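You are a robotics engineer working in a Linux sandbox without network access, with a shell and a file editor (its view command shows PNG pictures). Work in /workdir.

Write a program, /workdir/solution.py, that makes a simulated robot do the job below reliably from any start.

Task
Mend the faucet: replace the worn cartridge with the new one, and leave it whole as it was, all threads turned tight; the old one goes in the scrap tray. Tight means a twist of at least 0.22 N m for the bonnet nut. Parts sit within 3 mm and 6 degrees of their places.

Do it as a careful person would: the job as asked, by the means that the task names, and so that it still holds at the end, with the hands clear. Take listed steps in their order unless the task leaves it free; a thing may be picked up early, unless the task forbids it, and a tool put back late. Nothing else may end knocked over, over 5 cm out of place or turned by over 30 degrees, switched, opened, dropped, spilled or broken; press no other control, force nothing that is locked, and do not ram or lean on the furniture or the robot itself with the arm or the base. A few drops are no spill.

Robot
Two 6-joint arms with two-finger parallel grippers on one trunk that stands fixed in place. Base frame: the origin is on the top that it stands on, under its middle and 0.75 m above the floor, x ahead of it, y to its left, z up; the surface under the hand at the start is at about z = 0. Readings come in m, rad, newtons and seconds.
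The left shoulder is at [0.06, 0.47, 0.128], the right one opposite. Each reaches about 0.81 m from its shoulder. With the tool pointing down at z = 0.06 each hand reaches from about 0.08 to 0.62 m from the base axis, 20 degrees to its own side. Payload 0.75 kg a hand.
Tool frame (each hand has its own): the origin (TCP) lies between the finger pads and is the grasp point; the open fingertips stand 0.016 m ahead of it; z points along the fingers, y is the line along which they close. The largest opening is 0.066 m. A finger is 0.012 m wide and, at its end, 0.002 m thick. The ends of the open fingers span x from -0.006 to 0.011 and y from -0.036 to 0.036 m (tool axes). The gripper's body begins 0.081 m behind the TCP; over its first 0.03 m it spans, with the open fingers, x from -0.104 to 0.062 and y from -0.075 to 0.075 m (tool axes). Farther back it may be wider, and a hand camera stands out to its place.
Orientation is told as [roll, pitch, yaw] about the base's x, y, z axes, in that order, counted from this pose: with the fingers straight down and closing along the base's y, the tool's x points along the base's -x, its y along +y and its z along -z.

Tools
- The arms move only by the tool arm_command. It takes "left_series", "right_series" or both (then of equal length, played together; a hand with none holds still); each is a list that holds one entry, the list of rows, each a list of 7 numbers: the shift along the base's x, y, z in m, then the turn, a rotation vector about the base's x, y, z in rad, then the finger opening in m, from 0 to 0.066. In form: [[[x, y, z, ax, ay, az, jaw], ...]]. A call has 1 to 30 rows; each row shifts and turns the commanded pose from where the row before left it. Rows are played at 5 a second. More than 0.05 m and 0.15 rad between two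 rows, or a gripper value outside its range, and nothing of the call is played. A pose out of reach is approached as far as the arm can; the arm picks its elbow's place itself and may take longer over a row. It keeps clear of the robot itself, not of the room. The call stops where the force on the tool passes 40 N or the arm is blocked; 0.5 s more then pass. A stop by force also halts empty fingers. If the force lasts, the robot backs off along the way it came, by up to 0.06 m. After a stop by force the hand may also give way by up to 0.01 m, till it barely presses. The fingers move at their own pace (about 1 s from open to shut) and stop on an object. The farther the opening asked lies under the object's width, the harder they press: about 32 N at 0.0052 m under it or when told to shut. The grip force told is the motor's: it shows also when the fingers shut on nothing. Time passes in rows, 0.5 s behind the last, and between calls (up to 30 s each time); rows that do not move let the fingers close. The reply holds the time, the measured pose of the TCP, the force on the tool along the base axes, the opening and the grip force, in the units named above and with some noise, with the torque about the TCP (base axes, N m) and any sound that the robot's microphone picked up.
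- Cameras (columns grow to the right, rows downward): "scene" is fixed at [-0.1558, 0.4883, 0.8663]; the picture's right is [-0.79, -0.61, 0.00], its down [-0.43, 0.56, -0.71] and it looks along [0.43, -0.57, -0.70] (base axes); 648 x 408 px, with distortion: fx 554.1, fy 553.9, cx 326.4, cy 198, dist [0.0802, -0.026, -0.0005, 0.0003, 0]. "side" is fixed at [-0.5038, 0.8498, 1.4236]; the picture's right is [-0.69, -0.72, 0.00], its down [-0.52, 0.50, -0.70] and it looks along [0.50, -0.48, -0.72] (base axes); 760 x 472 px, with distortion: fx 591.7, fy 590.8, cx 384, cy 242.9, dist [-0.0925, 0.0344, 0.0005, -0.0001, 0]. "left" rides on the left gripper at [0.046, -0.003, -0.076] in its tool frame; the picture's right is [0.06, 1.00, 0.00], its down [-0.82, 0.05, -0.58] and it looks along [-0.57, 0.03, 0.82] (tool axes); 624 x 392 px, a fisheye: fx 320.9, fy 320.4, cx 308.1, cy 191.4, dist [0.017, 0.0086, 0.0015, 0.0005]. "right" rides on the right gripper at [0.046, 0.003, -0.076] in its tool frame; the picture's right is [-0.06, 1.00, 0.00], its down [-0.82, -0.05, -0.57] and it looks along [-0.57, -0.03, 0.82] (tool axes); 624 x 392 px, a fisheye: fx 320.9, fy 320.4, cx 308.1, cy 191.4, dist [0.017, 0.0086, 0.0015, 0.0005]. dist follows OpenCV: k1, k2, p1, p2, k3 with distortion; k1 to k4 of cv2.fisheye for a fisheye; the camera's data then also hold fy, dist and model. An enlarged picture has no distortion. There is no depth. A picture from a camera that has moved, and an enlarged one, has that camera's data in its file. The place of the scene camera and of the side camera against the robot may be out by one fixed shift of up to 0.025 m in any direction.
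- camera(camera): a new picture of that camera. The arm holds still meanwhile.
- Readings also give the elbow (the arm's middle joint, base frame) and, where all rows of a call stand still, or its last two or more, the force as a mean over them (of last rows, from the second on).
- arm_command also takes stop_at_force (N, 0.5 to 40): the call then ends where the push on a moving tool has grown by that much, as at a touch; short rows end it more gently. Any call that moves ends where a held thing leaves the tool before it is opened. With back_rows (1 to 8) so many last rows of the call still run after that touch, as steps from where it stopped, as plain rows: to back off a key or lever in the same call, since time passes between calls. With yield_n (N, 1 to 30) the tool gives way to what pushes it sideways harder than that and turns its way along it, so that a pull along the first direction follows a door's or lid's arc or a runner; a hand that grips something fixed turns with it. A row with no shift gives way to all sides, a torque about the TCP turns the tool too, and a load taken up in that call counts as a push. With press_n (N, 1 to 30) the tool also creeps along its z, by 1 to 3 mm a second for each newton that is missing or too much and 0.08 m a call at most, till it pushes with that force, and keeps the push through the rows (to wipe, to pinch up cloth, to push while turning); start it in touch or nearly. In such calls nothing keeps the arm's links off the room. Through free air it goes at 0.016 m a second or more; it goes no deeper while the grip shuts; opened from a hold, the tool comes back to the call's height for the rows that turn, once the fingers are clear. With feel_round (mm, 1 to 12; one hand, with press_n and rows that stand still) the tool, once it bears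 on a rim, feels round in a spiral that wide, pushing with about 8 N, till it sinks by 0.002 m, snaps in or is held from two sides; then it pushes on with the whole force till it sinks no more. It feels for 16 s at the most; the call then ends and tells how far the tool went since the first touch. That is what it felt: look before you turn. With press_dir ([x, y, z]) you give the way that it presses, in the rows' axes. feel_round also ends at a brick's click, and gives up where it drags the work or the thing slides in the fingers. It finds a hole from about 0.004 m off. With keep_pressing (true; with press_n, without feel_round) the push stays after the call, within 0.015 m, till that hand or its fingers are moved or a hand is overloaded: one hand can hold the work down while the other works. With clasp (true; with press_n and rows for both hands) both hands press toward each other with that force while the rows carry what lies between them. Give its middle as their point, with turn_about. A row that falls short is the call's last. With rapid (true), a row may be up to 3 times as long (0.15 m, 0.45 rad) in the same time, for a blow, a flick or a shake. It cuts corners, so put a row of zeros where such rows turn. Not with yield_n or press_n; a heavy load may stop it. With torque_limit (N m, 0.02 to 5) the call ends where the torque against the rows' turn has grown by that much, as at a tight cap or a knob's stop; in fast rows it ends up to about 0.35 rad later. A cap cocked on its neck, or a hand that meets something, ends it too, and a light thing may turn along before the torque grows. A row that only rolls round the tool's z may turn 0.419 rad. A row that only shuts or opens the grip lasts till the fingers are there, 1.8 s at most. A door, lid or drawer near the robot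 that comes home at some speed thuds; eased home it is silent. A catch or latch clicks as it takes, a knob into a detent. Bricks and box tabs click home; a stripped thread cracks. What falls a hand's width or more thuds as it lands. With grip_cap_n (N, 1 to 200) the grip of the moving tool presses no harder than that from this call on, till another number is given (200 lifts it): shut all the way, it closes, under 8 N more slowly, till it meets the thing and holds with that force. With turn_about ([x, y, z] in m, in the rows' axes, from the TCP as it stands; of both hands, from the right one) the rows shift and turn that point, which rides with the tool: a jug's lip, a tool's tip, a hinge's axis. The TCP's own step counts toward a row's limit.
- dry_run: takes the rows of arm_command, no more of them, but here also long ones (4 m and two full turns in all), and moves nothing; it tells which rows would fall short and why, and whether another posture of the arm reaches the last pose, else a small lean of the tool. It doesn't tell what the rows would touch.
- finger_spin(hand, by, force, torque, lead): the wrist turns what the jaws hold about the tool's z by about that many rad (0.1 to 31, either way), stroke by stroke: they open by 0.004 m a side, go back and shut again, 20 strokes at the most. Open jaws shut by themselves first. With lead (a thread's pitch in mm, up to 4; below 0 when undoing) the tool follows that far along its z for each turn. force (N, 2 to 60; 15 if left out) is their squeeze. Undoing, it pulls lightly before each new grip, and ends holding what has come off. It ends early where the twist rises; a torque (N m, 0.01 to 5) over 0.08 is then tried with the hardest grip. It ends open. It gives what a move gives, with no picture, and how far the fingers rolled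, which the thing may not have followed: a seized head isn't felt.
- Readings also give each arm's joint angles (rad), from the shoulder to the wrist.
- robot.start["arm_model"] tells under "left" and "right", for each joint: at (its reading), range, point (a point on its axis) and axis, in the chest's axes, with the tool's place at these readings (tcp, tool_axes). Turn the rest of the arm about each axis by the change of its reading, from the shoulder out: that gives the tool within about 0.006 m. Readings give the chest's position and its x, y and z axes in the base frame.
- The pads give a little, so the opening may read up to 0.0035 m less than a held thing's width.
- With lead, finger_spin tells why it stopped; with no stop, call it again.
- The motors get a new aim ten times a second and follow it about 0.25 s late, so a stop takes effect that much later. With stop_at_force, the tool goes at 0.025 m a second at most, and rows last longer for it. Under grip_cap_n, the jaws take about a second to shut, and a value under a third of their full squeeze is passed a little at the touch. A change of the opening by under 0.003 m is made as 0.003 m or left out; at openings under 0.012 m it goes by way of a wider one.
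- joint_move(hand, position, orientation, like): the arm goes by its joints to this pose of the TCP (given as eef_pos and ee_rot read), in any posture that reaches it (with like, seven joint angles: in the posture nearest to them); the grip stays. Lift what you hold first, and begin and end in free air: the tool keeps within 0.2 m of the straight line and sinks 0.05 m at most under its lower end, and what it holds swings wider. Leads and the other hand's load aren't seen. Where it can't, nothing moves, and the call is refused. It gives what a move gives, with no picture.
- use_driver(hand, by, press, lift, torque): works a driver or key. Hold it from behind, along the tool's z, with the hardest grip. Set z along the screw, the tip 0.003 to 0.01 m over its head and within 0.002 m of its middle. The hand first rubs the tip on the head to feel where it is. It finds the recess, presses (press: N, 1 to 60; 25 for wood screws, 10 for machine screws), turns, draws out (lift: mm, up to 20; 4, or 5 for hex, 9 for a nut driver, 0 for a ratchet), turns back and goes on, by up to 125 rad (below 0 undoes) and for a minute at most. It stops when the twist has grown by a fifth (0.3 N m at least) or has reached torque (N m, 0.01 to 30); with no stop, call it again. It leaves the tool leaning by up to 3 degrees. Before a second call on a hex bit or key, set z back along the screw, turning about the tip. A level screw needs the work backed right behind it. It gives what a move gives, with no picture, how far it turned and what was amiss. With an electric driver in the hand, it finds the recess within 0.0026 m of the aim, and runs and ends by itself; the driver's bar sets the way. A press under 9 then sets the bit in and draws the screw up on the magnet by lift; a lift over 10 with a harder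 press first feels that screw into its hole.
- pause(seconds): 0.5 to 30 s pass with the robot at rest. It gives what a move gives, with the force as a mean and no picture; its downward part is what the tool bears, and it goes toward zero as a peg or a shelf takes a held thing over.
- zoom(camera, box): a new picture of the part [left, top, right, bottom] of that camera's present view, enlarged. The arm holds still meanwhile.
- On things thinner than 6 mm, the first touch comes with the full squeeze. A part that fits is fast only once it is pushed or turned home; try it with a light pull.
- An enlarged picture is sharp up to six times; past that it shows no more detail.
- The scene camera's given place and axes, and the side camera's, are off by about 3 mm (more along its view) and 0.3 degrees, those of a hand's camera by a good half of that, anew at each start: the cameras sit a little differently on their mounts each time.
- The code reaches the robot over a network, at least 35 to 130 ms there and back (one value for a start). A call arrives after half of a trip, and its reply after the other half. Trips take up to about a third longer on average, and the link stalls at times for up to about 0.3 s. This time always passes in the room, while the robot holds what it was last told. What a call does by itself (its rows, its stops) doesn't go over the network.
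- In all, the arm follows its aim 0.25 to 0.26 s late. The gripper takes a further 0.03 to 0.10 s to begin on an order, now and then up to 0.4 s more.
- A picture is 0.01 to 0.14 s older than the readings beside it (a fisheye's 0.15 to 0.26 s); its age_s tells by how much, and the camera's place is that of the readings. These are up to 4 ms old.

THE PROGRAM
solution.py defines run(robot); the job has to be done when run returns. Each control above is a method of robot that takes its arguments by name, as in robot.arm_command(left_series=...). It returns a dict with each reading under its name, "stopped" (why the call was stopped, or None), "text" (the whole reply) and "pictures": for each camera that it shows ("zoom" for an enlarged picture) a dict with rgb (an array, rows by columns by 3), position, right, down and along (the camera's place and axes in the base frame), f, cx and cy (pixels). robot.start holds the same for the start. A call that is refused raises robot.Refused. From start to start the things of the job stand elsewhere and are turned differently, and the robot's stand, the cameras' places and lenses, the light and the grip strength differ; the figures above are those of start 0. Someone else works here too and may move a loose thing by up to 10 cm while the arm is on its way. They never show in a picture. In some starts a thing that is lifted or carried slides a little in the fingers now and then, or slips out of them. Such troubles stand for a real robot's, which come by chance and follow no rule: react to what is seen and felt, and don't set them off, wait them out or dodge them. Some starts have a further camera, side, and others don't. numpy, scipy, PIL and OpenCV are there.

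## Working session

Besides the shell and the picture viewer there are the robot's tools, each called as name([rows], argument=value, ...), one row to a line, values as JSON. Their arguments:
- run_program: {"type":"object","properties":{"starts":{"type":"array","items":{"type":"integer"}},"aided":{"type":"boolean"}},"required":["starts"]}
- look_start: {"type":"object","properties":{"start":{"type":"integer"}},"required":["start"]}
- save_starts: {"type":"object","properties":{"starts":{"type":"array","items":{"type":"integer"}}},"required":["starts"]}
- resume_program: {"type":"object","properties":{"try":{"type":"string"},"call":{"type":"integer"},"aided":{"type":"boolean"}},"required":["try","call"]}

Start 0 reads:
time: 0.0
left_eef_pos: [0.3965, 0.4704, 0.273]
left_ee_rot: [-0.002, 0.014, 0.0]
left_ft_force: [0.4, -0.1, -0.5]
left_wrist_torque: [0.04, -0.01, 0.01]
left_opening: 0.066
left_grip_force: 0.1
left_joint angles: [-0.002, -0.058, 0.0, 1.489, 0.002, 1.724, -0.003]
left_elbow: [0.1022, 0.4699, 0.431]
right_eef_pos: [0.3278, -0.2597, 0.2789]
right_ee_rot: [-0.007, 0.011, 0.007]
right_ft_force: [-0.5, -0.7, 0.4]
right_wrist_torque: [-0.02, -0.02, 0.02]
right_opening: 0.066
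right_grip_force: 0.2
right_joint angles: [0.665, -0.042, 0.0, 1.45, 0.002, 1.747, 0.658]
right_elbow: [0.097, -0.4411, 0.43]
chest position: [-0.0001, 0.0, 0.128]
chest axes: [[1.0, -0.0002, 0.0], [0.0002, 1.0, 0.0], [0.0, 0.0, 1.0]]
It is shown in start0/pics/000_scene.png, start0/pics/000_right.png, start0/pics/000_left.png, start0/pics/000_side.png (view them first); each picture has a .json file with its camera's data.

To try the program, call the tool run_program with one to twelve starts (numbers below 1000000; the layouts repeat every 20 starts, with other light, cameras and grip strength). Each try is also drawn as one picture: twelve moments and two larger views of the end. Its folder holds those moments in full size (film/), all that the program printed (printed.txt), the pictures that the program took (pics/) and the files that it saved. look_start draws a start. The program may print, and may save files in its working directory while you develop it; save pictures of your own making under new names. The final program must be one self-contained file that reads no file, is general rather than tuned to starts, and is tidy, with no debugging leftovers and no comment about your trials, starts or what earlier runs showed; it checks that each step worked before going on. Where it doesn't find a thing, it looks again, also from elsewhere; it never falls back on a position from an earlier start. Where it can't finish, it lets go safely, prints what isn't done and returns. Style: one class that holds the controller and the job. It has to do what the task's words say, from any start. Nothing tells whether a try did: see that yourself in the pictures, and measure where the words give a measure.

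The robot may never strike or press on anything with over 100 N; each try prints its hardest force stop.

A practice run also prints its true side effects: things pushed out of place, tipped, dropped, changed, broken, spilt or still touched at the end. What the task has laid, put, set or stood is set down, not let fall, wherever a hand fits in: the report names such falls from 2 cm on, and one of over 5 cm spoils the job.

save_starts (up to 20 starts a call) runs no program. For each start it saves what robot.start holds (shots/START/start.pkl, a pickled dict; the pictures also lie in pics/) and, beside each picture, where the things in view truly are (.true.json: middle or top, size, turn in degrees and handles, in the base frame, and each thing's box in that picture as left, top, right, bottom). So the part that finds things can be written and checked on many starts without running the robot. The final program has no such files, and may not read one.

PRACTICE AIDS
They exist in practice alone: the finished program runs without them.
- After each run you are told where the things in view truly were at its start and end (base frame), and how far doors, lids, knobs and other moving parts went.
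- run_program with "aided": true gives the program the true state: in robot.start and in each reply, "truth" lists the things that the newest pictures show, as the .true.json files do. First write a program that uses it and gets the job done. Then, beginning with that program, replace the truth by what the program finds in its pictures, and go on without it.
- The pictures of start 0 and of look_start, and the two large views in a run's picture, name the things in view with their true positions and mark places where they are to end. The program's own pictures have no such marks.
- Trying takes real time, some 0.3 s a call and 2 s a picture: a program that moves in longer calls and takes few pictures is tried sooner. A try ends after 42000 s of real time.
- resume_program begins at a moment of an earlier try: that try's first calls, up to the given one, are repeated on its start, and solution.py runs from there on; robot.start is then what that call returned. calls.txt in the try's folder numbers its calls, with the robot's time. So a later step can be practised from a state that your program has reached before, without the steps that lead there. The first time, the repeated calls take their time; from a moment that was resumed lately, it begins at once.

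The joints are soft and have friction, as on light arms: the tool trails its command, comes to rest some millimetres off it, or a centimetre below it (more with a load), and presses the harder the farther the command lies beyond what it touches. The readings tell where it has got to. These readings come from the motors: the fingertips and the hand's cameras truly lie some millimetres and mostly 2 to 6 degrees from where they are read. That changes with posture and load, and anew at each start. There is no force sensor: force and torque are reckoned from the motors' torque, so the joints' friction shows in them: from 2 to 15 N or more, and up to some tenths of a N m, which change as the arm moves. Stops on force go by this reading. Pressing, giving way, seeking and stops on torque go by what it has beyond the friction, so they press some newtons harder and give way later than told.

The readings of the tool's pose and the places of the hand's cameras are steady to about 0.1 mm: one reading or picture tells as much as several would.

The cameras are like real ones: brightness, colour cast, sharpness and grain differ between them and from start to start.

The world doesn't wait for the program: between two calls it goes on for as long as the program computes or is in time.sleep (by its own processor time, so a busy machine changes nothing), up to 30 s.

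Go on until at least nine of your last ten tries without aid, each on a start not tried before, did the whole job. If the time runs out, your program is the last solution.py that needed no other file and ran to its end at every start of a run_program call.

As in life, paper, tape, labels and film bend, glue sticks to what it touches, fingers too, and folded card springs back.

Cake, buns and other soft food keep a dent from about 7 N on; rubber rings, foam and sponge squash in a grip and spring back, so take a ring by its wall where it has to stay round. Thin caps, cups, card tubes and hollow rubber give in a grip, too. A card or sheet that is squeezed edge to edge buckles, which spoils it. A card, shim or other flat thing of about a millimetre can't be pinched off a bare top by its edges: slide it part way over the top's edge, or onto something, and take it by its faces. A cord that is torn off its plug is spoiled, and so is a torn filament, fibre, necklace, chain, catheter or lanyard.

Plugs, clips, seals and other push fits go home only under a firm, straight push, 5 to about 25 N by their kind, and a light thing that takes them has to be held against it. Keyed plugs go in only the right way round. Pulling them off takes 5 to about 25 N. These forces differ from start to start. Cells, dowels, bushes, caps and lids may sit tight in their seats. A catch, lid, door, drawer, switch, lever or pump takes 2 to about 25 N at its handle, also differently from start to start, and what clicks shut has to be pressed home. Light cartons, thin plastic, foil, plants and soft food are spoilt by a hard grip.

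```bash
cd /workdir; ls -laR . | head -60; cat start0/pics/*.json; nproc; python3 -V
```

```text
.:
total 16
drwxr-xr-x  4 agent agent 4096 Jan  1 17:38 .
drwxr-xr-x 22 root  root  4096 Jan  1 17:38 ..
drwxr-xr-x  2 agent agent 4096 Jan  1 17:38 pics
drwxr-xr-x  3 agent agent 4096 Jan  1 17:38 start0

./pics:
total 8
drwxr-xr-x 2 agent agent 4096 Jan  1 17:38 .
drwxr-xr-x 4 agent agent 4096 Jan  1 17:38 ..

./start0:
total 12
drwxr-xr-x 3 agent agent 4096 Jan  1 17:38 .
drwxr-xr-x 4 agent agent 4096 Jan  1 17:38 ..
drwxr-xr-x 2 agent agent 4096 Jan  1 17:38 pics

./start0/pics:
total 1624
drwxr-xr-x 2 agent agent   4096 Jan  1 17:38 .
drwxr-xr-x 3 agent agent   4096 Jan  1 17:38 ..
-rw-r--r-- 1 agent agent    269 Jan  1  1970 000_left.json
-rw-r--r-- 1 agent agent 346131 Jan  1  1970 000_left.png
-rw-r--r-- 1 agent agent    273 Jan  1  1970 000_right.json
-rw-r--r-- 1 agent agent 344756 Jan  1  1970 000_right.png
-rw-r--r-- 1 agent agent    278 Jan  1  1970 000_scene.json
-rw-r--r-- 1 agent agent 412465 Jan  1  1970 000_scene.png
-rw-r--r-- 1 agent agent    278 Jan  1  1970 000_side.json
-rw-r--r-- 1 agent agent 526913 Jan  1  1970 000_side.png
{"position": [0.3514, 0.4682, 0.3491], "right": [-0.0592, 0.9982, 0.0002], "down": [0.8243, 0.0488, 0.5639], "along": [0.563, 0.0336, -0.8258], "f": 320.9, "cx": 308.1, "cy": 191.4, "fy": 320.4, "dist": [0.017, 0.0086, 0.0015, 0.0005], "model": "fisheye", "age_s": 0.2}{"position": [0.2825, -0.2562, 0.3555], "right": [0.0531, 0.9986, -0.0065], "down": [0.8229, -0.04, 0.5669], "along": [0.5658, -0.0355, -0.8238], "f": 320.9, "cx": 308.1, "cy": 191.4, "fy": 320.4, "dist": [0.017, 0.0086, 0.0015, 0.0005], "model": "fisheye", "age_s": 0.171}{"position": [-0.1558, 0.4883, 0.8663], "right": [-0.7949, -0.6068, 0.0], "down": [-0.4251, 0.5569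, -0.7136], "along": [0.4329, -0.5672, -0.7006], "f": 554.1, "cx": 326.4, "cy": 198.0, "fy": 553.9, "dist": [0.0802, -0.026, -0.0005, 0.0003, 0], "model": "radial", "age_s": 0.013}{"position": [-0.5038, 0.8498, 1.4236], "right": [-0.6916, -0.7222, 0.0], "down": [-0.5192, 0.4972, -0.6951], "along": [0.5021, -0.4808, -0.7189], "f": 591.7, "cx": 384.0, "cy": 242.9, "fy": 590.8, "dist": [-0.0925, 0.0344, 0.0005, -0.0001, 0], "model": "radial", "age_s": 0.04}2
Python 3.13.15
```

View /workdir/start0/pics/000_scene.png

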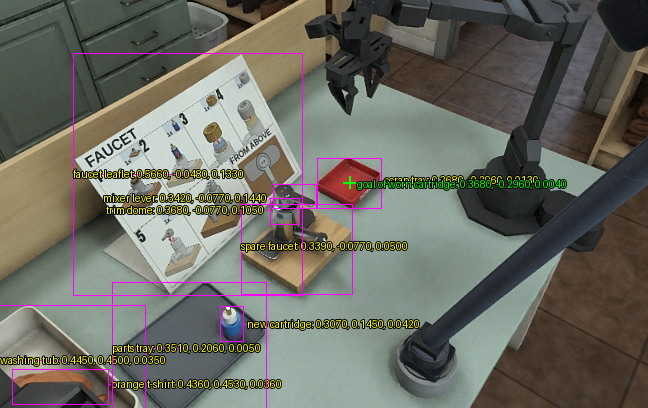

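View /workdir/start0/pics/000_right.png

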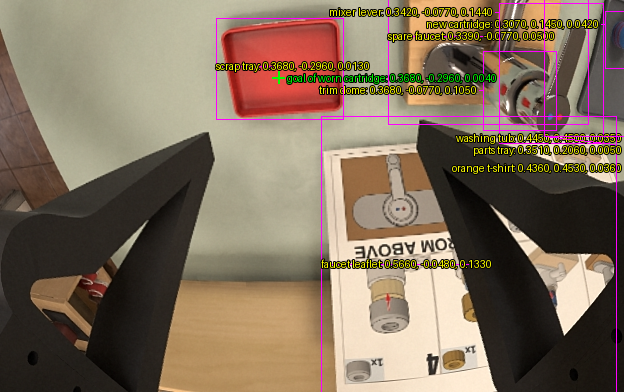

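View /workdir/start0/pics/000_left.png

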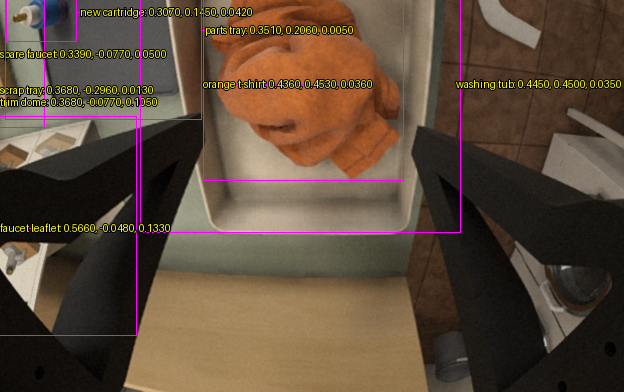

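View /workdir/start0/pics/000_side.png

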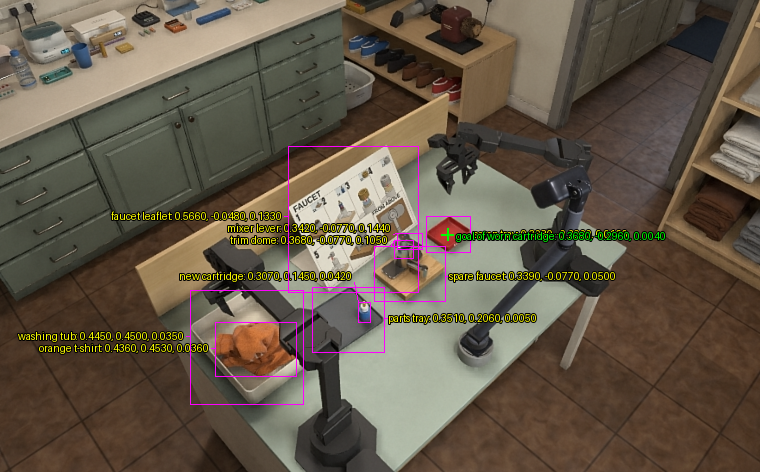

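save_starts(starts=[0,1,2,3,4,5,6,7,8,9,10,11,12,13,14,15,16,17,18,19])

```text
shots/0: start.pkl, pics/000_scene.true.json, pics/000_right.true.json, pics/000_left.true.json, pics/000_side.true.json
shots/1: start.pkl, pics/000_scene.true.json, pics/000_right.true.json, pics/000_left.true.json, pics/000_side.true.json
shots/2: start.pkl, pics/000_scene.true.json, pics/000_right.true.json, pics/000_left.true.json, pics/000_side.true.json
shots/3: start.pkl, pics/000_scene.true.json, pics/000_right.true.json, pics/000_left.true.json, pics/000_side.true.json
shots/4: start.pkl, pics/000_scene.true.json, pics/000_right.true.json, pics/000_left.true.json, pics/000_side.true.json
shots/5: start.pkl, pics/000_scene.true.json, pics/000_right.true.json, pics/000_left.true.json, pics/000_side.true.json
shots/6: start.pkl, pics/000_scene.true.json, pics/000_right.true.json, pics/000_left.true.json, pics/000_side.true.json
shots/7: start.pkl, pics/000_scene.true.json, pics/000_right.true.json, pics/000_left.true.json, pics/000_side.true.json
shots/8: start.pkl, pics/000_scene.true.json, pics/000_right.true.json, pics/000_left.true.json, pics/000_side.true.json
shots/9: start.pkl, pics/000_scene.true.json, pics/000_right.true.json, pics/000_left.true.json, pics/000_side.true.json
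shots/10: start.pkl, pics/000_scene.true.json, pics/000_right.true.json, pics/000_left.true.json, pics/000_side.true.json
shots/11: start.pkl, pics/000_scene.true.json, pics/000_right.true.json, pics/000_left.true.json, pics/000_side.true.json
shots/12: start.pkl, pics/000_scene.true.json, pics/000_right.true.json, pics/000_left.true.json, pics/000_side.true.json
shots/13: start.pkl, pics/000_scene.true.json, pics/000_right.true.json, pics/000_left.true.json, pics/000_side.true.json
shots/14: start.pkl, pics/000_scene.true.json, pics/000_right.true.json, pics/000_left.true.json, pics/000_side.true.json
shots/15: start.pkl, pics/000_scene.true.json, pics/000_right.true.json, pics/000_left.true.json, pics/000_side.true.json
shots/16: start.pkl, pics/000_scene.true.json, pics/000_right.true.json, pics/000_left.true.json, pics/000_side.true.json
shots/17: start.pkl, pics/000_scene.true.json, pics/000_right.true.json, pics/000_left.true.json, pics/000_side.true.json
shots/18: start.pkl, pics/000_scene.true.json, pics/000_right.true.json, pics/000_left.true.json, pics/000_side.true.json
shots/19: start.pkl, pics/000_scene.true.json, pics/000_right.true.json, pics/000_left.true.json, pics/000_side.true.json
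```

```bash
cd /workdir; cat > solution.py <<'E'
import numpy as np, pickle
def run(robot):
    s=robot.start
    for k,v in s.items():
        if k!='pictures': print(k, v)
    for box in ([70,50,310,300],[80,90,180,200],[150,60,260,170],[130,160,230,290],[200,120,310,230],[240,170,350,290],[255,175,325,245],[200,295,265,350]):
        r=robot.zoom(camera='scene',box=box)
    for k,v in r.items():
        if k!='pictures': print(k, v)
    print({k:(v if k!='rgb' else v.shape) for k,v in r['pictures']['zoom'].items()})
    print([m for m in dir(robot) if not m.startswith('_')])
E
```

```text
(no output)
```

run_program(starts=[0], aided=true)

```text
start 0: the program ran to its end; ended at 1 s after 8 calls; force stops 0; side effects: none; picture: runs/002_start0/film.png
truly, at the start (base frame, m): spare faucet middle [0.339, -0.077, 0.05], turned -90.0 degrees; new cartridge middle [0.307, 0.145, 0.042], turned 156.0 degrees; trim dome middle [0.368, -0.077, 0.105], turned -90.0 degrees; mixer lever middle [0.342, -0.077, 0.144], turned -90.0 degrees; scrap tray top [0.368, -0.296, 0.004], turned -90.0 degrees; orange t-shirt middle [0.436, 0.453, 0.036], its own corners (two of the hem, then the upper outer ends) [[0.44, 0.374, 0.005], [0.432, 0.446, 0.005], [0.534, 0.502, 0.005], [0.359, 0.398, 0.005]], the middle of its top edge [0.459, 0.537, 0.009], 21% lying open; washing tub middle [0.445, 0.45, 0.035], turned -90.0 degrees; scrap tray middle [0.368, -0.296, 0.013], turned -90.0 degrees; faucet leaflet middle [0.566, -0.048, 0.133], turned -87.0 degrees; parts tray middle [0.351, 0.206, 0.005], turned -94.0 degrees
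truly, at the end (base frame, m): spare faucet middle [0.339, -0.077, 0.05], turned -90.0 degrees; new cartridge middle [0.307, 0.145, 0.042], turned 156.0 degrees; trim dome middle [0.368, -0.077, 0.105], turned -90.0 degrees; mixer lever middle [0.342, -0.077, 0.144], turned -90.0 degrees; scrap tray top [0.368, -0.296, 0.004], turned -90.0 degrees; orange t-shirt middle [0.436, 0.453, 0.036], its own corners (two of the hem, then the upper outer ends) [[0.44, 0.374, 0.005], [0.432, 0.446, 0.005], [0.534, 0.502, 0.005], [0.359, 0.398, 0.005]], the middle of its top edge [0.459, 0.537, 0.009], 21% lying open; washing tub middle [0.445, 0.45, 0.035], turned -90.0 degrees; scrap tray middle [0.368, -0.296, 0.013], turned -90.0 degrees; faucet leaflet middle [0.566, -0.048, 0.133], turned -87.0 degrees; parts tray middle [0.351, 0.206, 0.005], turned -94.0 degrees
'point': [[0.06, -0.47, -0.048], [0.06, -0.47, 0.0], [0.06, -0.47, 0.0], [0.097, -0.4409, 0.3022], [0.2523, -0.319, 0.3345], [0.3299, -0.2581, 0.3507], [0.3287, -0.2588, 0.2459]], 'axis': [[0.0, 0.0, 1.0], [-0.6176, 0.7865, 0.0], [0.0, 0.0, 0.0], [-0.6176, 0.7865, 0.0], [0.7762, 0.6095, 0.1614], [-0.6178, 0.7863, 0.002], [-0.0118, -0.0067, -0.9999]], 'slides': [False, False, False, False, False, False, False], 'tcp': [0.3276, -0.2594, 0.1509], 'tool_axes': [[-0.9999, -0.0067, 0.011], [-0.0067, 1.0, -0.0066], [-0.011, -0.0067, -0.9999]]}}
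stopped None
text 7.51 times; it has an f, cx and cy of its own
7.51 times; it has an f, cx and cy of its own 
truth [{'name': 'spare faucet', 'centre': [0.339, -0.077, 0.05], 'size': [0.18, 0.149, 0.1], 'yaw': -90.0, 'tilt': 0, 'foot_top_z': [0.0, 0.1]}, {'name': 'new cartridge', 'centre': [0.307, 0.145, 0.042], 'size': [0.035, 0.035, 0.076], 'yaw': 156.0, 'tilt': 0, 'foot_top_z': [0.004, 0.08]}, {'name': 'trim dome', 'centre': [0.368, -0.077, 0.105], 'size': [0.056, 0.056, 0.034], 'yaw': -90.0, 'tilt': 0, 'foot_top_z': [0.088, 0.122]}, {'name': 'mixer lever', 'centre': [0.342, -0.077, 0.144], 'size': [0.04, 0.093, 0.036], 'yaw': -90.0, 'tilt': 0, 'foot_top_z': [0.126, 0.162]}, {'name': 'scrap tray', 'top': [0.368, -0.296, 0.004], 'size': [0.11, 0.09], 'yaw': -90.0}, {'name': 'orange t-shirt', 'centre': [0.436, 0.453, 0.036], 'corners': [[0.554, 0.5, 0.012], [0.48, 0.552, 0.006], [0.336, 0.382, 0.008], [0.385, 0.352, 0.008]], 'top_z': 0.115, 'own_corners': [[0.44, 0.374, 0.005], [0.432, 0.446, 0.005], [0.534, 0.502, 0.005], [0.359, 0.398, 0.005]], 'lies_open': 0.21, 'neck': [0.459, 0.537, 0.009]}, {'name': 'washing tub', 'centre': [0.445, 0.45, 0.035], 'size': [0.23, 0.3, 0.07], 'yaw': -90.0, 'tilt': 0, 'foot_top_z': [0.0, 0.07]}, {'name': 'scrap tray', 'centre': [0.368, -0.296, 0.013], 'size': [0.12, 0.1, 0.025], 'yaw': -90.0, 'tilt': 0, 'foot_top_z': [0.0, 0.025]}, {'name': 'faucet leaflet', 'centre': [0.566, -0.048, 0.133], 'size': [0.42, 0.193, 0.265], 'yaw': -87.0, 'tilt': 0, 'foot_top_z': [0.0, 0.265]}, {'name': 'parts tray', 'centre': [0.351, 0.206, 0.005], 'size': [0.21, 0.17, 0.01], 'yaw': -94.0, 'tilt': 0, 'foot_top_z': [0.0, 0.01]}]
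{'position': array([-0.1558,  0.4883,  0.8663]), 'right': array([-0.7949, -0.6068,  0.    ]), 'down': array([-0.4251,  0.5569, -0.7136]), 'along': array([ 0.4329, -0.5672, -0.7006]), 'f': 4163.4, 'cx': 1025.4, 'cy': -724.7, 'age_s': 0.024, 'rgb': (411, 648, 3)}
['Refused', 'start']
```

```bash
cd /workdir; ls -R runs | head -50; cat runs/002_start0/calls.txt; cat runs/002_start0/printed.txt | cut -c1-1500 | head -40; ls shots/0 shots/0/pics
```

```text
runs:
002_start0

runs/002_start0:
calls.txt
film
film.png
pics
printed.txt
solution.py

runs/002_start0/film:
00_0s.png
01_0s.png
02_0s.png
03_0s.png
04_0s.png
05_0s.png
06_1s.png
07_1s.png
08_1s.png
09_1s.png
10_1s.png
11_1s.png

runs/002_start0/pics:
000_left.json
000_left.png
000_right.json
000_right.png
000_scene.json
000_scene.png
000_side.json
000_side.png
001_zoom.json
001_zoom.png
002_zoom.json
002_zoom.png
003_zoom.json
003_zoom.png
004_zoom.json
004_zoom.png
005_zoom.json
005_zoom.png
006_zoom.json
006_zoom.png
007_zoom.json
007_zoom.png
008_zoom.json
008_zoom.png
1 0.1 s zoom
2 0.1 s zoom
3 0.2 s zoom
4 0.3 s zoom
5 0.4 s zoom
6 0.5 s zoom
7 0.5 s zoom
8 0.6 s zoom
stopped None
text time: 0.0
left_eef_pos: [0.3965, 0.4704, 0.273]
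left_ee_rot: [-0.002, 0.014, 0.0]
left_ft_force: [0.4, -0.1, -0.5]
left_wrist_torque: [0.04, -0.01, 0.01]
left_opening: 0.066
left_grip_force: 0.1
left_joint angles: [-0.002, -0.058, 0.0, 1.489, 0.002, 1.724, -0.003]
left_elbow: [0.1022, 0.4699, 0.431]
right_eef_pos: [0.3278, -0.2597, 0.2789]
right_ee_rot: [-0.007, 0.011, 0.007]
right_ft_force: [-0.5, -0.7, 0.4]
right_wrist_torque: [-0.02, -0.02, 0.02]
right_opening: 0.066
right_grip_force: 0.2
right_joint angles: [0.665, -0.042, 0.0, 1.45, 0.002, 1.747, 0.658]
right_elbow: [0.097, -0.4411, 0.43]
chest position: [-0.0001, 0.0, 0.128]
chest axes: [[1.0, -0.0002, 0.0], [0.0002, 1.0, 0.0], [0.0, 0.0, 1.0]]
time 0.0
left_eef_pos [0.3965, 0.4704, 0.273]
left_ee_rot [-0.002, 0.014, 0.0]
left_ft_force [0.4, -0.1, -0.5]
left_wrist_torque [0.04, -0.01, 0.01]
left_opening 0.066
left_grip_force 0.1
left_joint angles [-0.002, -0.058, 0.0, 1.489, 0.002, 1.724, -0.003]
left_elbow [0.1022, 0.4699, 0.431]
right_eef_pos [0.3278, -0.2597, 0.2789]
right_ee_rot [-0.007, 0.011, 0.007]
right_ft_force [-0.5, -0.7, 0.4]
right_wrist_torque [-0.02, -0.02, 0.02]
right_opening 0.066
right_grip_force 0.2
right_joint angles [0.665, -0.042, 0.0, 1.45, 0.002, 1.747, 0.658]
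right_elbow [0.097, -0.4411, 0.43]
chest position [-0.0001, 0.0, 0.128]
chest axes [[1.0, -0.0002, 0.0], [0.0002, 1.0, 0.0], [0.0, 0.0, 1.0]]
truth [{'name': 'spare faucet', 'centre': [0.339, -0.077, 0.05], 'size': [0.18, 0.149, 0.1], 'yaw': -90.0, 'tilt': 0, 'foot_top_z': [0.0, 0.1]}, {'name': 'new cartridge', 'centre': [0.307, 0.145, 0.042], 'size': [0.035, 0.035, 0.076], 'yaw': 156.0, 'tilt': 0, 'foot_top_z': [0.004, 0.08]}, {'name': 'trim dome', 'centre': [0.368, -0.077, 0.105], 'size': [0.056, 0.056, 0.034], 'yaw': -90.0, 'tilt': 0, 'foot_top_z': [0.088, 0.122]}, {'name': 'mixer lever', 'centre': [0.342, -0.077, 0.144], 'size': [0.04, 0.093, 0.036], 'yaw': -90.0, 'tilt': 0, 'foot_top_z': [0.126, 0.162]}, {'name': 'scrap tray', 'top': [0.368, -0.296, 0.004], 'size': [0.11, 0.09], 'yaw': -90.0}, {'name': 'orange t-shirt', 'centre': [0.436, 0.453, 0.036], 'corners': [[0.554, 0.5, 0.012], [0.48, 0.552, 0.006], [0.336, 0.382, 0.008], [0.385, 0.352, 0.008]], 'top_z': 0.115, 'own_corners': [[0.44, 0.374, 0.005], [0.432, 0.446, 0.005], [0.534, 0.502, 0.005], [0.359, 0.398, 0.005]], 'lies_open': 0.21, 'neck': [0.459, 0.537, 0.009]}, {'name': 'washing tub', 'centre': [0.445, 0.45, 0.035], 'size': [0.23, 0.3, 0.07], 'yaw': -90.0, 'tilt': 0, 'foot_top_z': [0.0, 0.07]}, {'name': 'scrap tray', 'centre': [0.368, -0.296, 0.013], 'size': [0.12, 0.1, 0.025], 'yaw': -90.0, 'tilt': 0, 'foot_top_z': [0.0, 0.025]}, {'name': 'faucet leaflet', 'centre': [0.566, -0.048, 0.133], 'size': [0.42, 0.193, 0.265], 'yaw': -87.0, 'tilt': 0, 'foot_top_z': [0.0, 0.265]}, {'name': 'parts tray', 'centre': [0.351, 0.206, 0.005], 'size': [0.21, 0.17
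shots/0:
pics
start.pkl

shots/0/pics:
000_left.json
000_left.png
000_left.true.json
000_right.json
000_right.png
000_right.true.json
000_scene.json
000_scene.png
000_scene.true.json
000_side.json
000_side.png
000_side.true.json
```

View /workdir/runs/002_start0/pics/001_zoom.png

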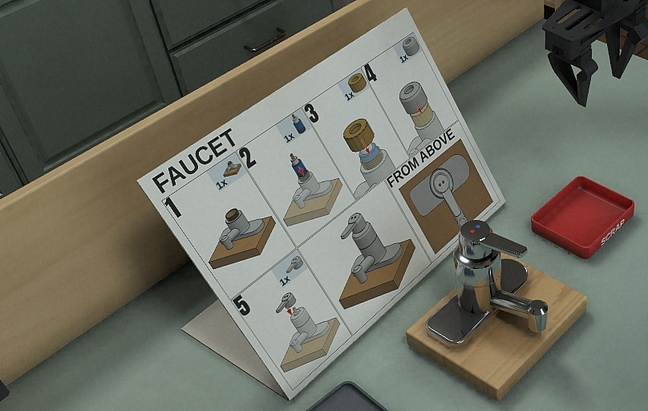

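```bash
cd /workdir; cat > mont.py <<'E'
import sys,cv2,numpy as np
def mont(files,out,cols=2,w=None):
    ims=[cv2.imread(f) if isinstance(f,str) else f for f in files]
    if w: ims=[cv2.resize(i,(w,int(i.shape[0]*w/i.shape[1])),interpolation=cv2.INTER_AREA if w<i.shape[1] else cv2.INTER_CUBIC) for i in ims]
    H=max(i.shape[0] for i in ims);W=max(i.shape[1] for i in ims)
    rows=(len(ims)+cols-1)//cols
    M=np.zeros((rows*H,cols*W,3),np.uint8)
    for k,i in enumerate(ims):
        M[k//cols*H:k//cols*H+i.shape[0],k%cols*W:k%cols*W+i.shape[1]]=i
    cv2.imwrite(out,M)
if __name__=='__main__':
    mont(sys.argv[4:],sys.argv[1],int(sys.argv[2]),int(sys.argv[3]) or None)
E
python3 mont.py m1.png 2 0 runs/002_start0/pics/00[2-5]_zoom.png;python3 mont.py m2.png 2 0 runs/002_start0/pics/00[6-8]_zoom.png
```

```text
(no output)
```

View /workdir/m1.png

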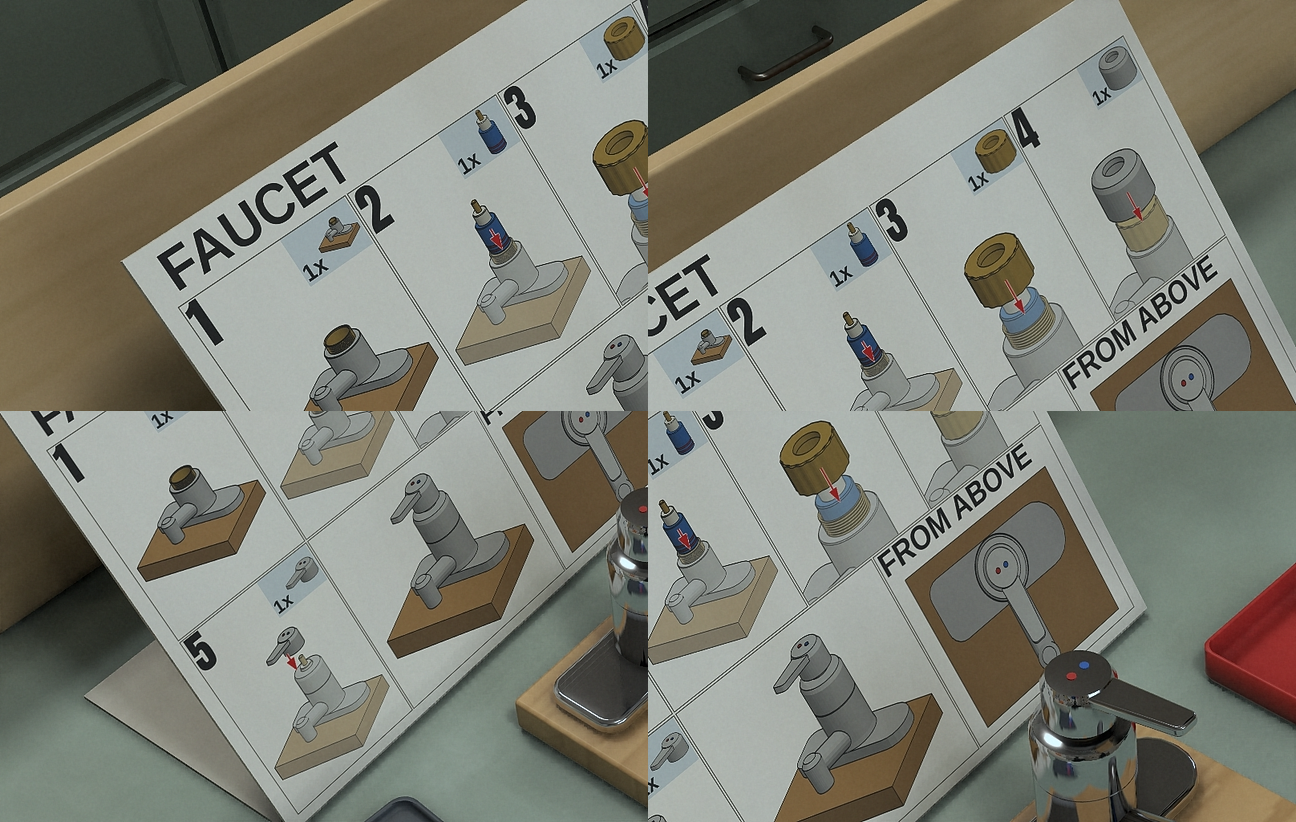

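View /workdir/m2.png

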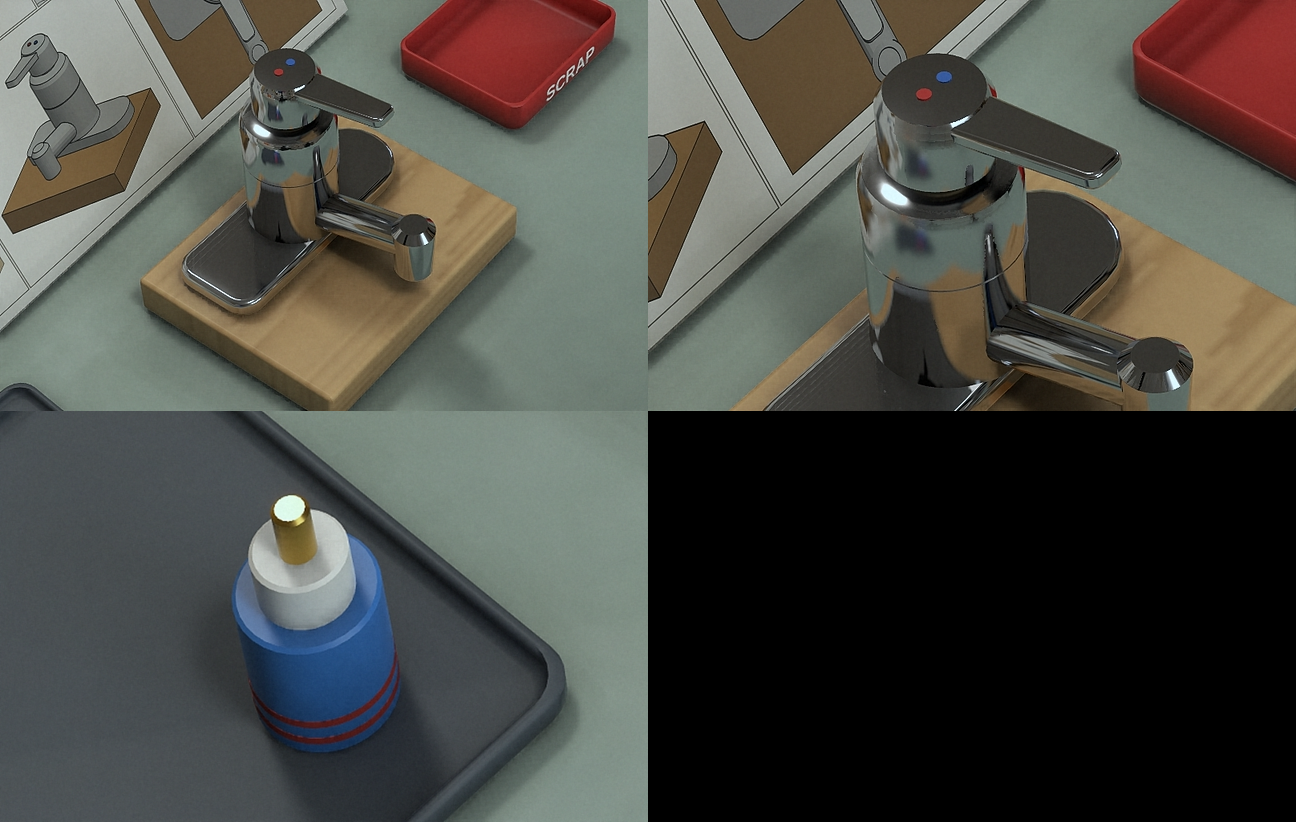

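```bash
cd /workdir; python3 mont.py m1.png 3 560 $(for i in 0 1 2 3 4 5 6 7 8 9; do echo shots/$i/pics/000_scene.png; done);python3 mont.py m2.png 3 560 $(for i in 10 11 12 13 14 15 16 17 18 19; do echo shots/$i/pics/000_scene.png; done)
python3 - <<'E'
import pickle,json,glob
for i in range(20):
    s=pickle.load(open(f'shots/{i}/start.pkl','rb'))
    T={}
    for f in glob.glob(f'shots/{i}/pics/*.true.json'):
        j=json.load(open(f))
        if i==0 and 'scene' in f: print(str(j)[:600])
        for t in (j if isinstance(j,list) else j['things']):
            if 'centre' in t: T[t['name']]=t
    print(i,list(s['pictures']),s['left_eef_pos'],s['right_eef_pos'],s['pictures']['scene']['position'],s['pictures']['scene']['rgb'].shape, s['arm_model']['left']['point'][0])
    for k,t in T.items(): print('    ',k,t['centre'],t.get('size'),t.get('yaw'))
E
```

```text
{'time_s': 0.0, 'things': [{'name': 'spare faucet', 'centre': [0.339, -0.077, 0.05], 'size': [0.18, 0.149, 0.1], 'yaw': -90.0, 'tilt': 0, 'foot_top_z': [0.0, 0.1], 'box': [241, 204, 352, 294]}, {'name': 'new cartridge', 'centre': [0.307, 0.145, 0.042], 'size': [0.035, 0.035, 0.076], 'yaw': 156.0, 'tilt': 0, 'foot_top_z': [0.004, 0.08], 'box': [220, 306, 243, 341]}, {'name': 'trim dome', 'centre': [0.368, -0.077, 0.105], 'size': [0.056, 0.056, 0.034], 'yaw': -90.0, 'tilt': 0, 'foot_top_z': [0.088, 0.122], 'box': [270, 198, 299, 224]}, {'name': 'mixer lever', 'centre': [0.342, -0.077, 0.144], 's
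0 ['scene', 'right', 'left', 'side'] [0.3965, 0.4704, 0.273] [0.3278, -0.2597, 0.2789] [-0.1558  0.4883  0.8663] (408, 648, 3) [0.06, 0.47, -0.048]
     spare faucet [0.339, -0.077, 0.05] [0.18, 0.149, 0.1] -90.0
     new cartridge [0.307, 0.145, 0.042] [0.035, 0.035, 0.076] 156.0
     trim dome [0.368, -0.077, 0.105] [0.056, 0.056, 0.034] -90.0
     mixer lever [0.342, -0.077, 0.144] [0.04, 0.093, 0.036] -90.0
     orange t-shirt [0.436, 0.453, 0.036] None None
     washing tub [0.445, 0.45, 0.035] [0.23, 0.3, 0.07] -90.0
     scrap tray [0.368, -0.296, 0.013] [0.12, 0.1, 0.025] -90.0
     faucet leaflet [0.566, -0.048, 0.133] [0.42, 0.193, 0.265] -87.0
     parts tray [0.351, 0.206, 0.005] [0.21, 0.17, 0.01] -94.0
1 ['scene', 'right', 'left', 'side'] [0.33, 0.1243, 0.2774] [0.3219, -0.1449, 0.2772] [-0.137   0.554   0.6087] (408, 648, 3) [0.06, 0.47, -0.048]
     spare faucet [0.177, -0.023, 0.05] [0.18, 0.149, 0.1] -62.0
     new cartridge [0.225, 0.183, 0.042] [0.035, 0.035, 0.076] 123.0
     trim dome [0.204, -0.009, 0.105] [0.056, 0.056, 0.034] -62.0
     mixer lever [0.18, -0.021, 0.144] [0.04, 0.093, 0.036] -62.0
     faucet leaflet [0.463, 0.023, 0.133] [0.42, 0.193, 0.265] -92.0
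     scrap tray [0.26, -0.23, 0.013] [0.12, 0.1, 0.025] -78.0
     parts tray [0.26, 0.245, 0.005] [0.21, 0.17, 0.01] -90.0
     orange t-shirt [0.336, 0.503, 0.036] None None
2 ['scene', 'right', 'left', 'side'] [0.302, 0.1851, 0.3084] [0.3287, -0.1298, 0.2774] [-0.249   0.4241  0.7735] (408, 648, 3) [0.06, 0.47, -0.048]
     spare faucet [0.191, 0.019, 0.05] [0.18, 0.149, 0.1] -88.0
     new cartridge [0.202, 0.295, 0.042] [0.035, 0.035, 0.076] -137.0
     trim dome [0.221, 0.02, 0.105] [0.056, 0.056, 0.034] -88.0
     mixer lever [0.194, 0.019, 0.144] [0.04, 0.093, 0.036] -88.0
     faucet leaflet [0.47, 0.121, 0.133] [0.42, 0.193, 0.265] -87.0
     scrap tray [0.272, -0.211, 0.013] [0.12, 0.1, 0.025] -75.0
     parts tray [0.203, 0.28, 0.005] [0.21, 0.17, 0.01] -95.0
3 ['scene', 'right', 'left', 'side'] [0.3365, 0.2479, 0.2786] [0.2801, -0.0705, 0.277] [-0.1641  0.4098  0.8033] (408, 648, 3) [0.06, 0.47, -0.048]
     spare faucet [0.201, 0.035, 0.05] [0.18, 0.149, 0.1] -49.0
     new cartridge [0.293, 0.276, 0.042] [0.035, 0.035, 0.076] -157.0
     trim dome [0.223, 0.054, 0.105] [0.056, 0.056, 0.034] -49.0
     mixer lever [0.203, 0.037, 0.144] [0.04, 0.093, 0.036] -49.0
     parts tray [0.269, 0.289, 0.005] [0.21, 0.17, 0.01] -79.0
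     scrap tray [0.324, -0.178, 0.013] [0.12, 0.1, 0.025] -79.0
     faucet leaflet [0.533, 0.071, 0.133] [0.42, 0.193, 0.265] -91.0
     orange t-shirt [0.386, 0.553, 0.036] None None
     washing tub [0.395, 0.55, 0.035] [0.23, 0.3, 0.07] -90.0
4 ['scene', 'right', 'left', 'side'] [0.2841, 0.0502, 0.2775] [0.3841, -0.3365, 0.2788] [0.3394 0.5601 0.5503] (408, 648, 3) [0.06, 0.47, -0.048]
     spare faucet [0.283, -0.082, 0.05] [0.18, 0.149, 0.1] -78.0
     new cartridge [0.379, 0.125, 0.042] [0.035, 0.035, 0.076] 130.0
     trim dome [0.312, -0.076, 0.105] [0.056, 0.056, 0.034] -78.0
     mixer lever [0.286, -0.082, 0.144] [0.04, 0.093, 0.036] -78.0
     scrap tray [0.308, -0.305, 0.013] [0.12, 0.1, 0.025] -84.0
     parts tray [0.358, 0.204, 0.005] [0.21, 0.17, 0.01] -92.0
     faucet leaflet [0.577, -0.095, 0.133] [0.42, 0.193, 0.265] -89.0
5 ['scene', 'right', 'left', 'side'] [0.318, 0.1522, 0.2776] [0.311, -0.1652, 0.278] [-0.1733  0.3934  0.7052] (408, 648, 3) [0.06, 0.47, -0.048]
     spare faucet [0.273, -0.017, 0.05] [0.18, 0.149, 0.1] -53.0
     new cartridge [0.401, 0.205, 0.042] [0.035, 0.035, 0.076] -4.0
     trim dome [0.296, 0.001, 0.105] [0.056, 0.056, 0.034] -53.0
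     mixer lever [0.275, -0.015, 0.144] [0.04, 0.093, 0.036] -53.0
     parts tray [0.341, 0.242, 0.005] [0.21, 0.17, 0.01] -90.0
     scrap tray [0.365, -0.267, 0.013] [0.12, 0.1, 0.025] -79.0
     faucet leaflet [0.573, -0.025, 0.133] [0.42, 0.193, 0.265] -88.0
     orange t-shirt [0.436, 0.503, 0.036] None None
6 ['scene', 'right', 'left', 'side'] [0.3968, 0.47, 0.274] [0.3633, -0.3678, 0.2789] [-0.2459  0.7289  1.1304] (408, 648, 3) [0.06, 0.47, -0.048]
     spare faucet [0.296, -0.104, 0.05] [0.18, 0.149, 0.1] -114.0
     new cartridge [0.348, 0.1, 0.042] [0.035, 0.035, 0.076] 136.0
     trim dome [0.323, -0.116, 0.105] [0.056, 0.056, 0.034] -114.0
     mixer lever [0.299, -0.105, 0.144] [0.04, 0.093, 0.036] -114.0
     orange t-shirt [0.436, 0.403, 0.036] None None
     washing tub [0.445, 0.4, 0.035] [0.23, 0.3, 0.07] -90.0
     scrap tray [0.371, -0.347, 0.013] [0.12, 0.1, 0.025] -85.0
     faucet leaflet [0.579, -0.104, 0.133] [0.42, 0.193, 0.265] -85.0
     parts tray [0.345, 0.153, 0.005] [0.21, 0.17, 0.01] -89.0
7 ['scene', 'right', 'left', 'side'] [0.2815, 0.0649, 0.2773] [0.2729, -0.2262, 0.3085] [-0.3845  0.6708  0.8273] (408, 648, 3) [0.06, 0.47, -0.048]
     spare faucet [0.179, -0.044, 0.05] [0.18, 0.149, 0.1] -91.0
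     new cartridge [0.236, 0.129, 0.042] [0.035, 0.035, 0.076] 146.0
     trim dome [0.208, -0.045, 0.105] [0.056, 0.056, 0.034] -91.0
     mixer lever [0.182, -0.044, 0.144] [0.04, 0.093, 0.036] -91.0
     faucet leaflet [0.464, -0.013, 0.133] [0.42, 0.193, 0.265] -92.0
     parts tray [0.26, 0.195, 0.005] [0.21, 0.17, 0.01] -90.0
     scrap tray [0.238, -0.299, 0.013] [0.12, 0.1, 0.025] -101.0
8 ['scene', 'right', 'left', 'side'] [0.3973, 0.4693, 0.3038] [0.269, -0.2289, 0.3112] [-0.3393  0.7681  1.0995] (408, 648, 3) [0.06, 0.47, -0.048]
     spare faucet [0.187, -0.073, 0.05] [0.18, 0.149, 0.1] -103.0
     new cartridge [0.231, 0.124, 0.042] [0.035, 0.035, 0.076] 163.0
     trim dome [0.216, -0.079, 0.105] [0.056, 0.056, 0.034] -103.0
     mixer lever [0.19, -0.073, 0.144] [0.04, 0.093, 0.036] -103.0
     orange t-shirt [0.336, 0.453, 0.036] None None
     washing tub [0.345, 0.45, 0.035] [0.23, 0.3, 0.07] -90.0
     scrap tray [0.226, -0.293, 0.013] [0.12, 0.1, 0.025] -85.0
     faucet leaflet [0.474, -0.059, 0.133] [0.42, 0.193, 0.265] -93.0
     parts tray [0.249, 0.201, 0.005] [0.21, 0.17, 0.01] -96.0
9 ['scene', 'right', 'left', 'side'] [0.3966, 0.4697, 0.2733] [0.3153, -0.2746, 0.2791] [-0.0666  0.5264  0.8782] (408, 648, 3) [0.06, 0.47, -0.048]
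     spare faucet [0.345, -0.103, 0.05] [0.18, 0.149, 0.1] -116.0
     new cartridge [0.381, 0.093, 0.042] [0.035, 0.035, 0.076] 47.0
     trim dome [0.372, -0.116, 0.105] [0.056, 0.056, 0.034] -116.0
     mixer lever [0.348, -0.104, 0.144] [0.04, 0.093, 0.036] -116.0
     orange t-shirt [0.436, 0.403, 0.036] None None
     washing tub [0.445, 0.4, 0.035] [0.23, 0.3, 0.07] -90.0
     scrap tray [0.329, -0.339, 0.013] [0.12, 0.1, 0.025] -96.0
     faucet leaflet [0.579, -0.084, 0.133] [0.42, 0.193, 0.265] -89.0
     parts tray [0.362, 0.152, 0.005] [0.21, 0.17, 0.01] -89.0
10 ['scene', 'right', 'left', 'side'] [0.2797, 0.0702, 0.2771] [0.3175, -0.1535, 0.2779] [-0.1348  0.3444  0.7854] (408, 648, 3) [0.06, 0.47, -0.048]
     spare faucet [0.286, -0.027, 0.05] [0.18, 0.149, 0.1] -64.0
     new cartridge [0.292, 0.212, 0.042] [0.035, 0.035, 0.076] -15.0
     trim dome [0.313, -0.015, 0.105] [0.056, 0.056, 0.034] -64.0
     mixer lever [0.289, -0.026, 0.144] [0.04, 0.093, 0.036] -64.0
     scrap tray [0.323, -0.268, 0.013] [0.12, 0.1, 0.025] -59.0
     faucet leaflet [0.529, -0.014, 0.133] [0.42, 0.193, 0.265] -90.0
     parts tray [0.291, 0.247, 0.005] [0.21, 0.17, 0.01] -89.0
11 ['scene', 'right', 'left', 'side'] [0.2863, 0.0345, 0.2775] [0.2888, -0.2043, 0.3129] [-0.8631 -1.3135  1.3761] (408, 648, 3) [0.06, 0.47, -0.048]
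     spare faucet [0.258, -0.059, 0.05] [0.18, 0.149, 0.1] -98.0
     new cartridge [0.27, 0.187, 0.042] [0.035, 0.035, 0.076] 10.0
     trim dome [0.287, -0.063, 0.105] [0.056, 0.056, 0.034] -98.0
     mixer lever [0.261, -0.06, 0.144] [0.04, 0.093, 0.036] -98.0
     scrap tray [0.3, -0.291, 0.013] [0.12, 0.1, 0.025] -95.0
     parts tray [0.284, 0.195, 0.005] [0.21, 0.17, 0.01] -98.0
     faucet leaflet [0.532, -0.063, 0.133] [0.42, 0.193, 0.265] -96.0
12 ['scene', 'right', 'left', 'side'] [0.2731, 0.0915, 0.2776] [0.311, -0.1669, 0.2778] [-0.0994 -0.4558  0.7555] (408, 648, 3) [0.06, 0.47, -0.048]
     spare faucet [0.295, -0.011, 0.05] [0.18, 0.149, 0.1] -105.0
     new cartridge [0.394, 0.206, 0.042] [0.035, 0.035, 0.076] -26.0
     trim dome [0.323, -0.019, 0.105] [0.056, 0.056, 0.034] -105.0
     mixer lever [0.298, -0.012, 0.144] [0.04, 0.093, 0.036] -105.0
     scrap tray [0.402, -0.23, 0.013] [0.12, 0.1, 0.025] -91.0
     parts tray [0.36, 0.247, 0.005] [0.21, 0.17, 0.01] -80.0
     faucet leaflet [0.579, -0.062, 0.133] [0.42, 0.193, 0.265] -91.0
13 ['scene', 'right', 'left', 'side'] [0.2627, 0.1199, 0.3158] [0.2734, -0.0927, 0.2773] [-0.0614  0.3315  0.834 ] (408, 648, 3) [0.06, 0.47, -0.048]
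     spare faucet [0.258, 0.019, 0.05] [0.18, 0.149, 0.1] -76.0
     new cartridge [0.249, 0.211, 0.042] [0.035, 0.035, 0.076] 27.0
     trim dome [0.287, 0.027, 0.105] [0.056, 0.056, 0.034] -76.0
     mixer lever [0.261, 0.02, 0.144] [0.04, 0.093, 0.036] -76.0
     faucet leaflet [0.481, 0.028, 0.133] [0.42, 0.193, 0.265] -93.0
     scrap tray [0.25, -0.245, 0.013] [0.12, 0.1, 0.025] -55.0
     parts tray [0.264, 0.251, 0.005] [0.21, 0.17, 0.01] -92.0
14 ['scene', 'right', 'left', 'side'] [0.319, 0.1512, 0.2773] [0.2728, -0.0933, 0.277] [ 0.6717 -0.0843  0.8226] (408, 648, 3) [0.06, 0.47, -0.048]
     spare faucet [0.286, 0.032, 0.05] [0.18, 0.149, 0.1] -56.0
     new cartridge [0.295, 0.221, 0.042] [0.035, 0.035, 0.076] 80.0
     trim dome [0.311, 0.048, 0.105] [0.056, 0.056, 0.034] -56.0
     mixer lever [0.289, 0.034, 0.144] [0.04, 0.093, 0.036] -56.0
     scrap tray [0.339, -0.192, 0.013] [0.12, 0.1, 0.025] -90.0
     faucet leaflet [0.525, 0.031, 0.133] [0.42, 0.193, 0.265] -88.0
     parts tray [0.278, 0.29, 0.005] [0.21, 0.17, 0.01] -73.0
15 ['scene', 'right', 'left', 'side'] [0.2813, 0.0611, 0.2773] [0.2952, -0.1931, 0.2995] [0.4959 0.6132 0.5795] (408, 648, 3) [0.06, 0.47, -0.048]
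     spare faucet [0.327, -0.041, 0.05] [0.18, 0.149, 0.1] -109.0
     new cartridge [0.349, 0.217, 0.042] [0.035, 0.035, 0.076] 77.0
     trim dome [0.355, -0.05, 0.105] [0.056, 0.056, 0.034] -109.0
     mixer lever [0.33, -0.042, 0.144] [0.04, 0.093, 0.036] -109.0
     parts tray [0.36, 0.199, 0.005] [0.21, 0.17, 0.01] -92.0
     scrap tray [0.366, -0.295, 0.013] [0.12, 0.1, 0.025] -95.0
     faucet leaflet [0.57, 0.018, 0.133] [0.42, 0.193, 0.265] -88.0
16 ['scene', 'right', 'left', 'side'] [0.2764, 0.0826, 0.2772] [0.3164, -0.1559, 0.2777] [-0.2642  0.3643  0.6975] (408, 648, 3) [0.06, 0.47, -0.048]
     spare faucet [0.206, -0.004, 0.05] [0.18, 0.149, 0.1] -137.0
     new cartridge [0.284, 0.21, 0.042] [0.035, 0.035, 0.076] 99.0
     trim dome [0.226, -0.025, 0.105] [0.056, 0.056, 0.034] -137.0
     mixer lever [0.208, -0.006, 0.144] [0.04, 0.093, 0.036] -137.0
     faucet leaflet [0.483, 0.04, 0.133] [0.42, 0.193, 0.265] -85.0
     scrap tray [0.266, -0.256, 0.013] [0.12, 0.1, 0.025] -93.0
     parts tray [0.244, 0.25, 0.005] [0.21, 0.17, 0.01] -96.0
17 ['scene', 'right', 'left', 'side'] [0.3137, 0.1618, 0.2785] [0.2723, -0.0934, 0.2776] [0.7397 0.6305 0.9773] (408, 648, 3) [0.06, 0.47, -0.048]
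     spare faucet [0.273, 0.047, 0.05] [0.18, 0.149, 0.1] -127.0
     new cartridge [0.383, 0.229, 0.042] [0.035, 0.035, 0.076] -88.0
     trim dome [0.296, 0.029, 0.105] [0.056, 0.056, 0.034] -127.0
     mixer lever [0.275, 0.045, 0.144] [0.04, 0.093, 0.036] -127.0
     scrap tray [0.327, -0.189, 0.013] [0.12, 0.1, 0.025] -71.0
     parts tray [0.336, 0.287, 0.005] [0.21, 0.17, 0.01] -88.0
     faucet leaflet [0.583, 0.052, 0.133] [0.42, 0.193, 0.265] -84.0
18 ['scene', 'right', 'left', 'side'] [0.2718, 0.0974, 0.277] [0.2834, -0.212, 0.3262] [-0.1638  0.429   0.6012] (408, 648, 3) [0.06, 0.47, -0.048]
     spare faucet [0.321, -0.057, 0.05] [0.18, 0.149, 0.1] -62.0
     new cartridge [0.354, 0.179, 0.042] [0.035, 0.035, 0.076] 160.0
     trim dome [0.347, -0.044, 0.105] [0.056, 0.056, 0.034] -62.0
     mixer lever [0.323, -0.056, 0.144] [0.04, 0.093, 0.036] -62.0
     parts tray [0.347, 0.193, 0.005] [0.21, 0.17, 0.01] -87.0
     scrap tray [0.369, -0.3, 0.013] [0.12, 0.1, 0.025] -74.0
     faucet leaflet [0.582, -0.152, 0.133] [0.42, 0.193, 0.265] -83.0
19 ['scene', 'right', 'left', 'side'] [0.2827, 0.0553, 0.277] [0.3276, -0.2599, 0.2788] [-0.3635 -0.9465  1.334 ] (408, 648, 3) [0.06, 0.47, -0.048]
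     spare faucet [0.261, -0.081, 0.05] [0.18, 0.149, 0.1] -93.0
     new cartridge [0.384, 0.166, 0.042] [0.035, 0.035, 0.076] 95.0
     trim dome [0.29, -0.083, 0.105] [0.056, 0.056, 0.034] -93.0
     mixer lever [0.264, -0.082, 0.144] [0.04, 0.093, 0.036] -93.0
     scrap tray [0.339, -0.314, 0.013] [0.12, 0.1, 0.025] -70.0
     parts tray [0.358, 0.198, 0.005] [0.21, 0.17, 0.01] -79.0
     faucet leaflet [0.582, -0.142, 0.133] [0.42, 0.193, 0.265] -92.0
```

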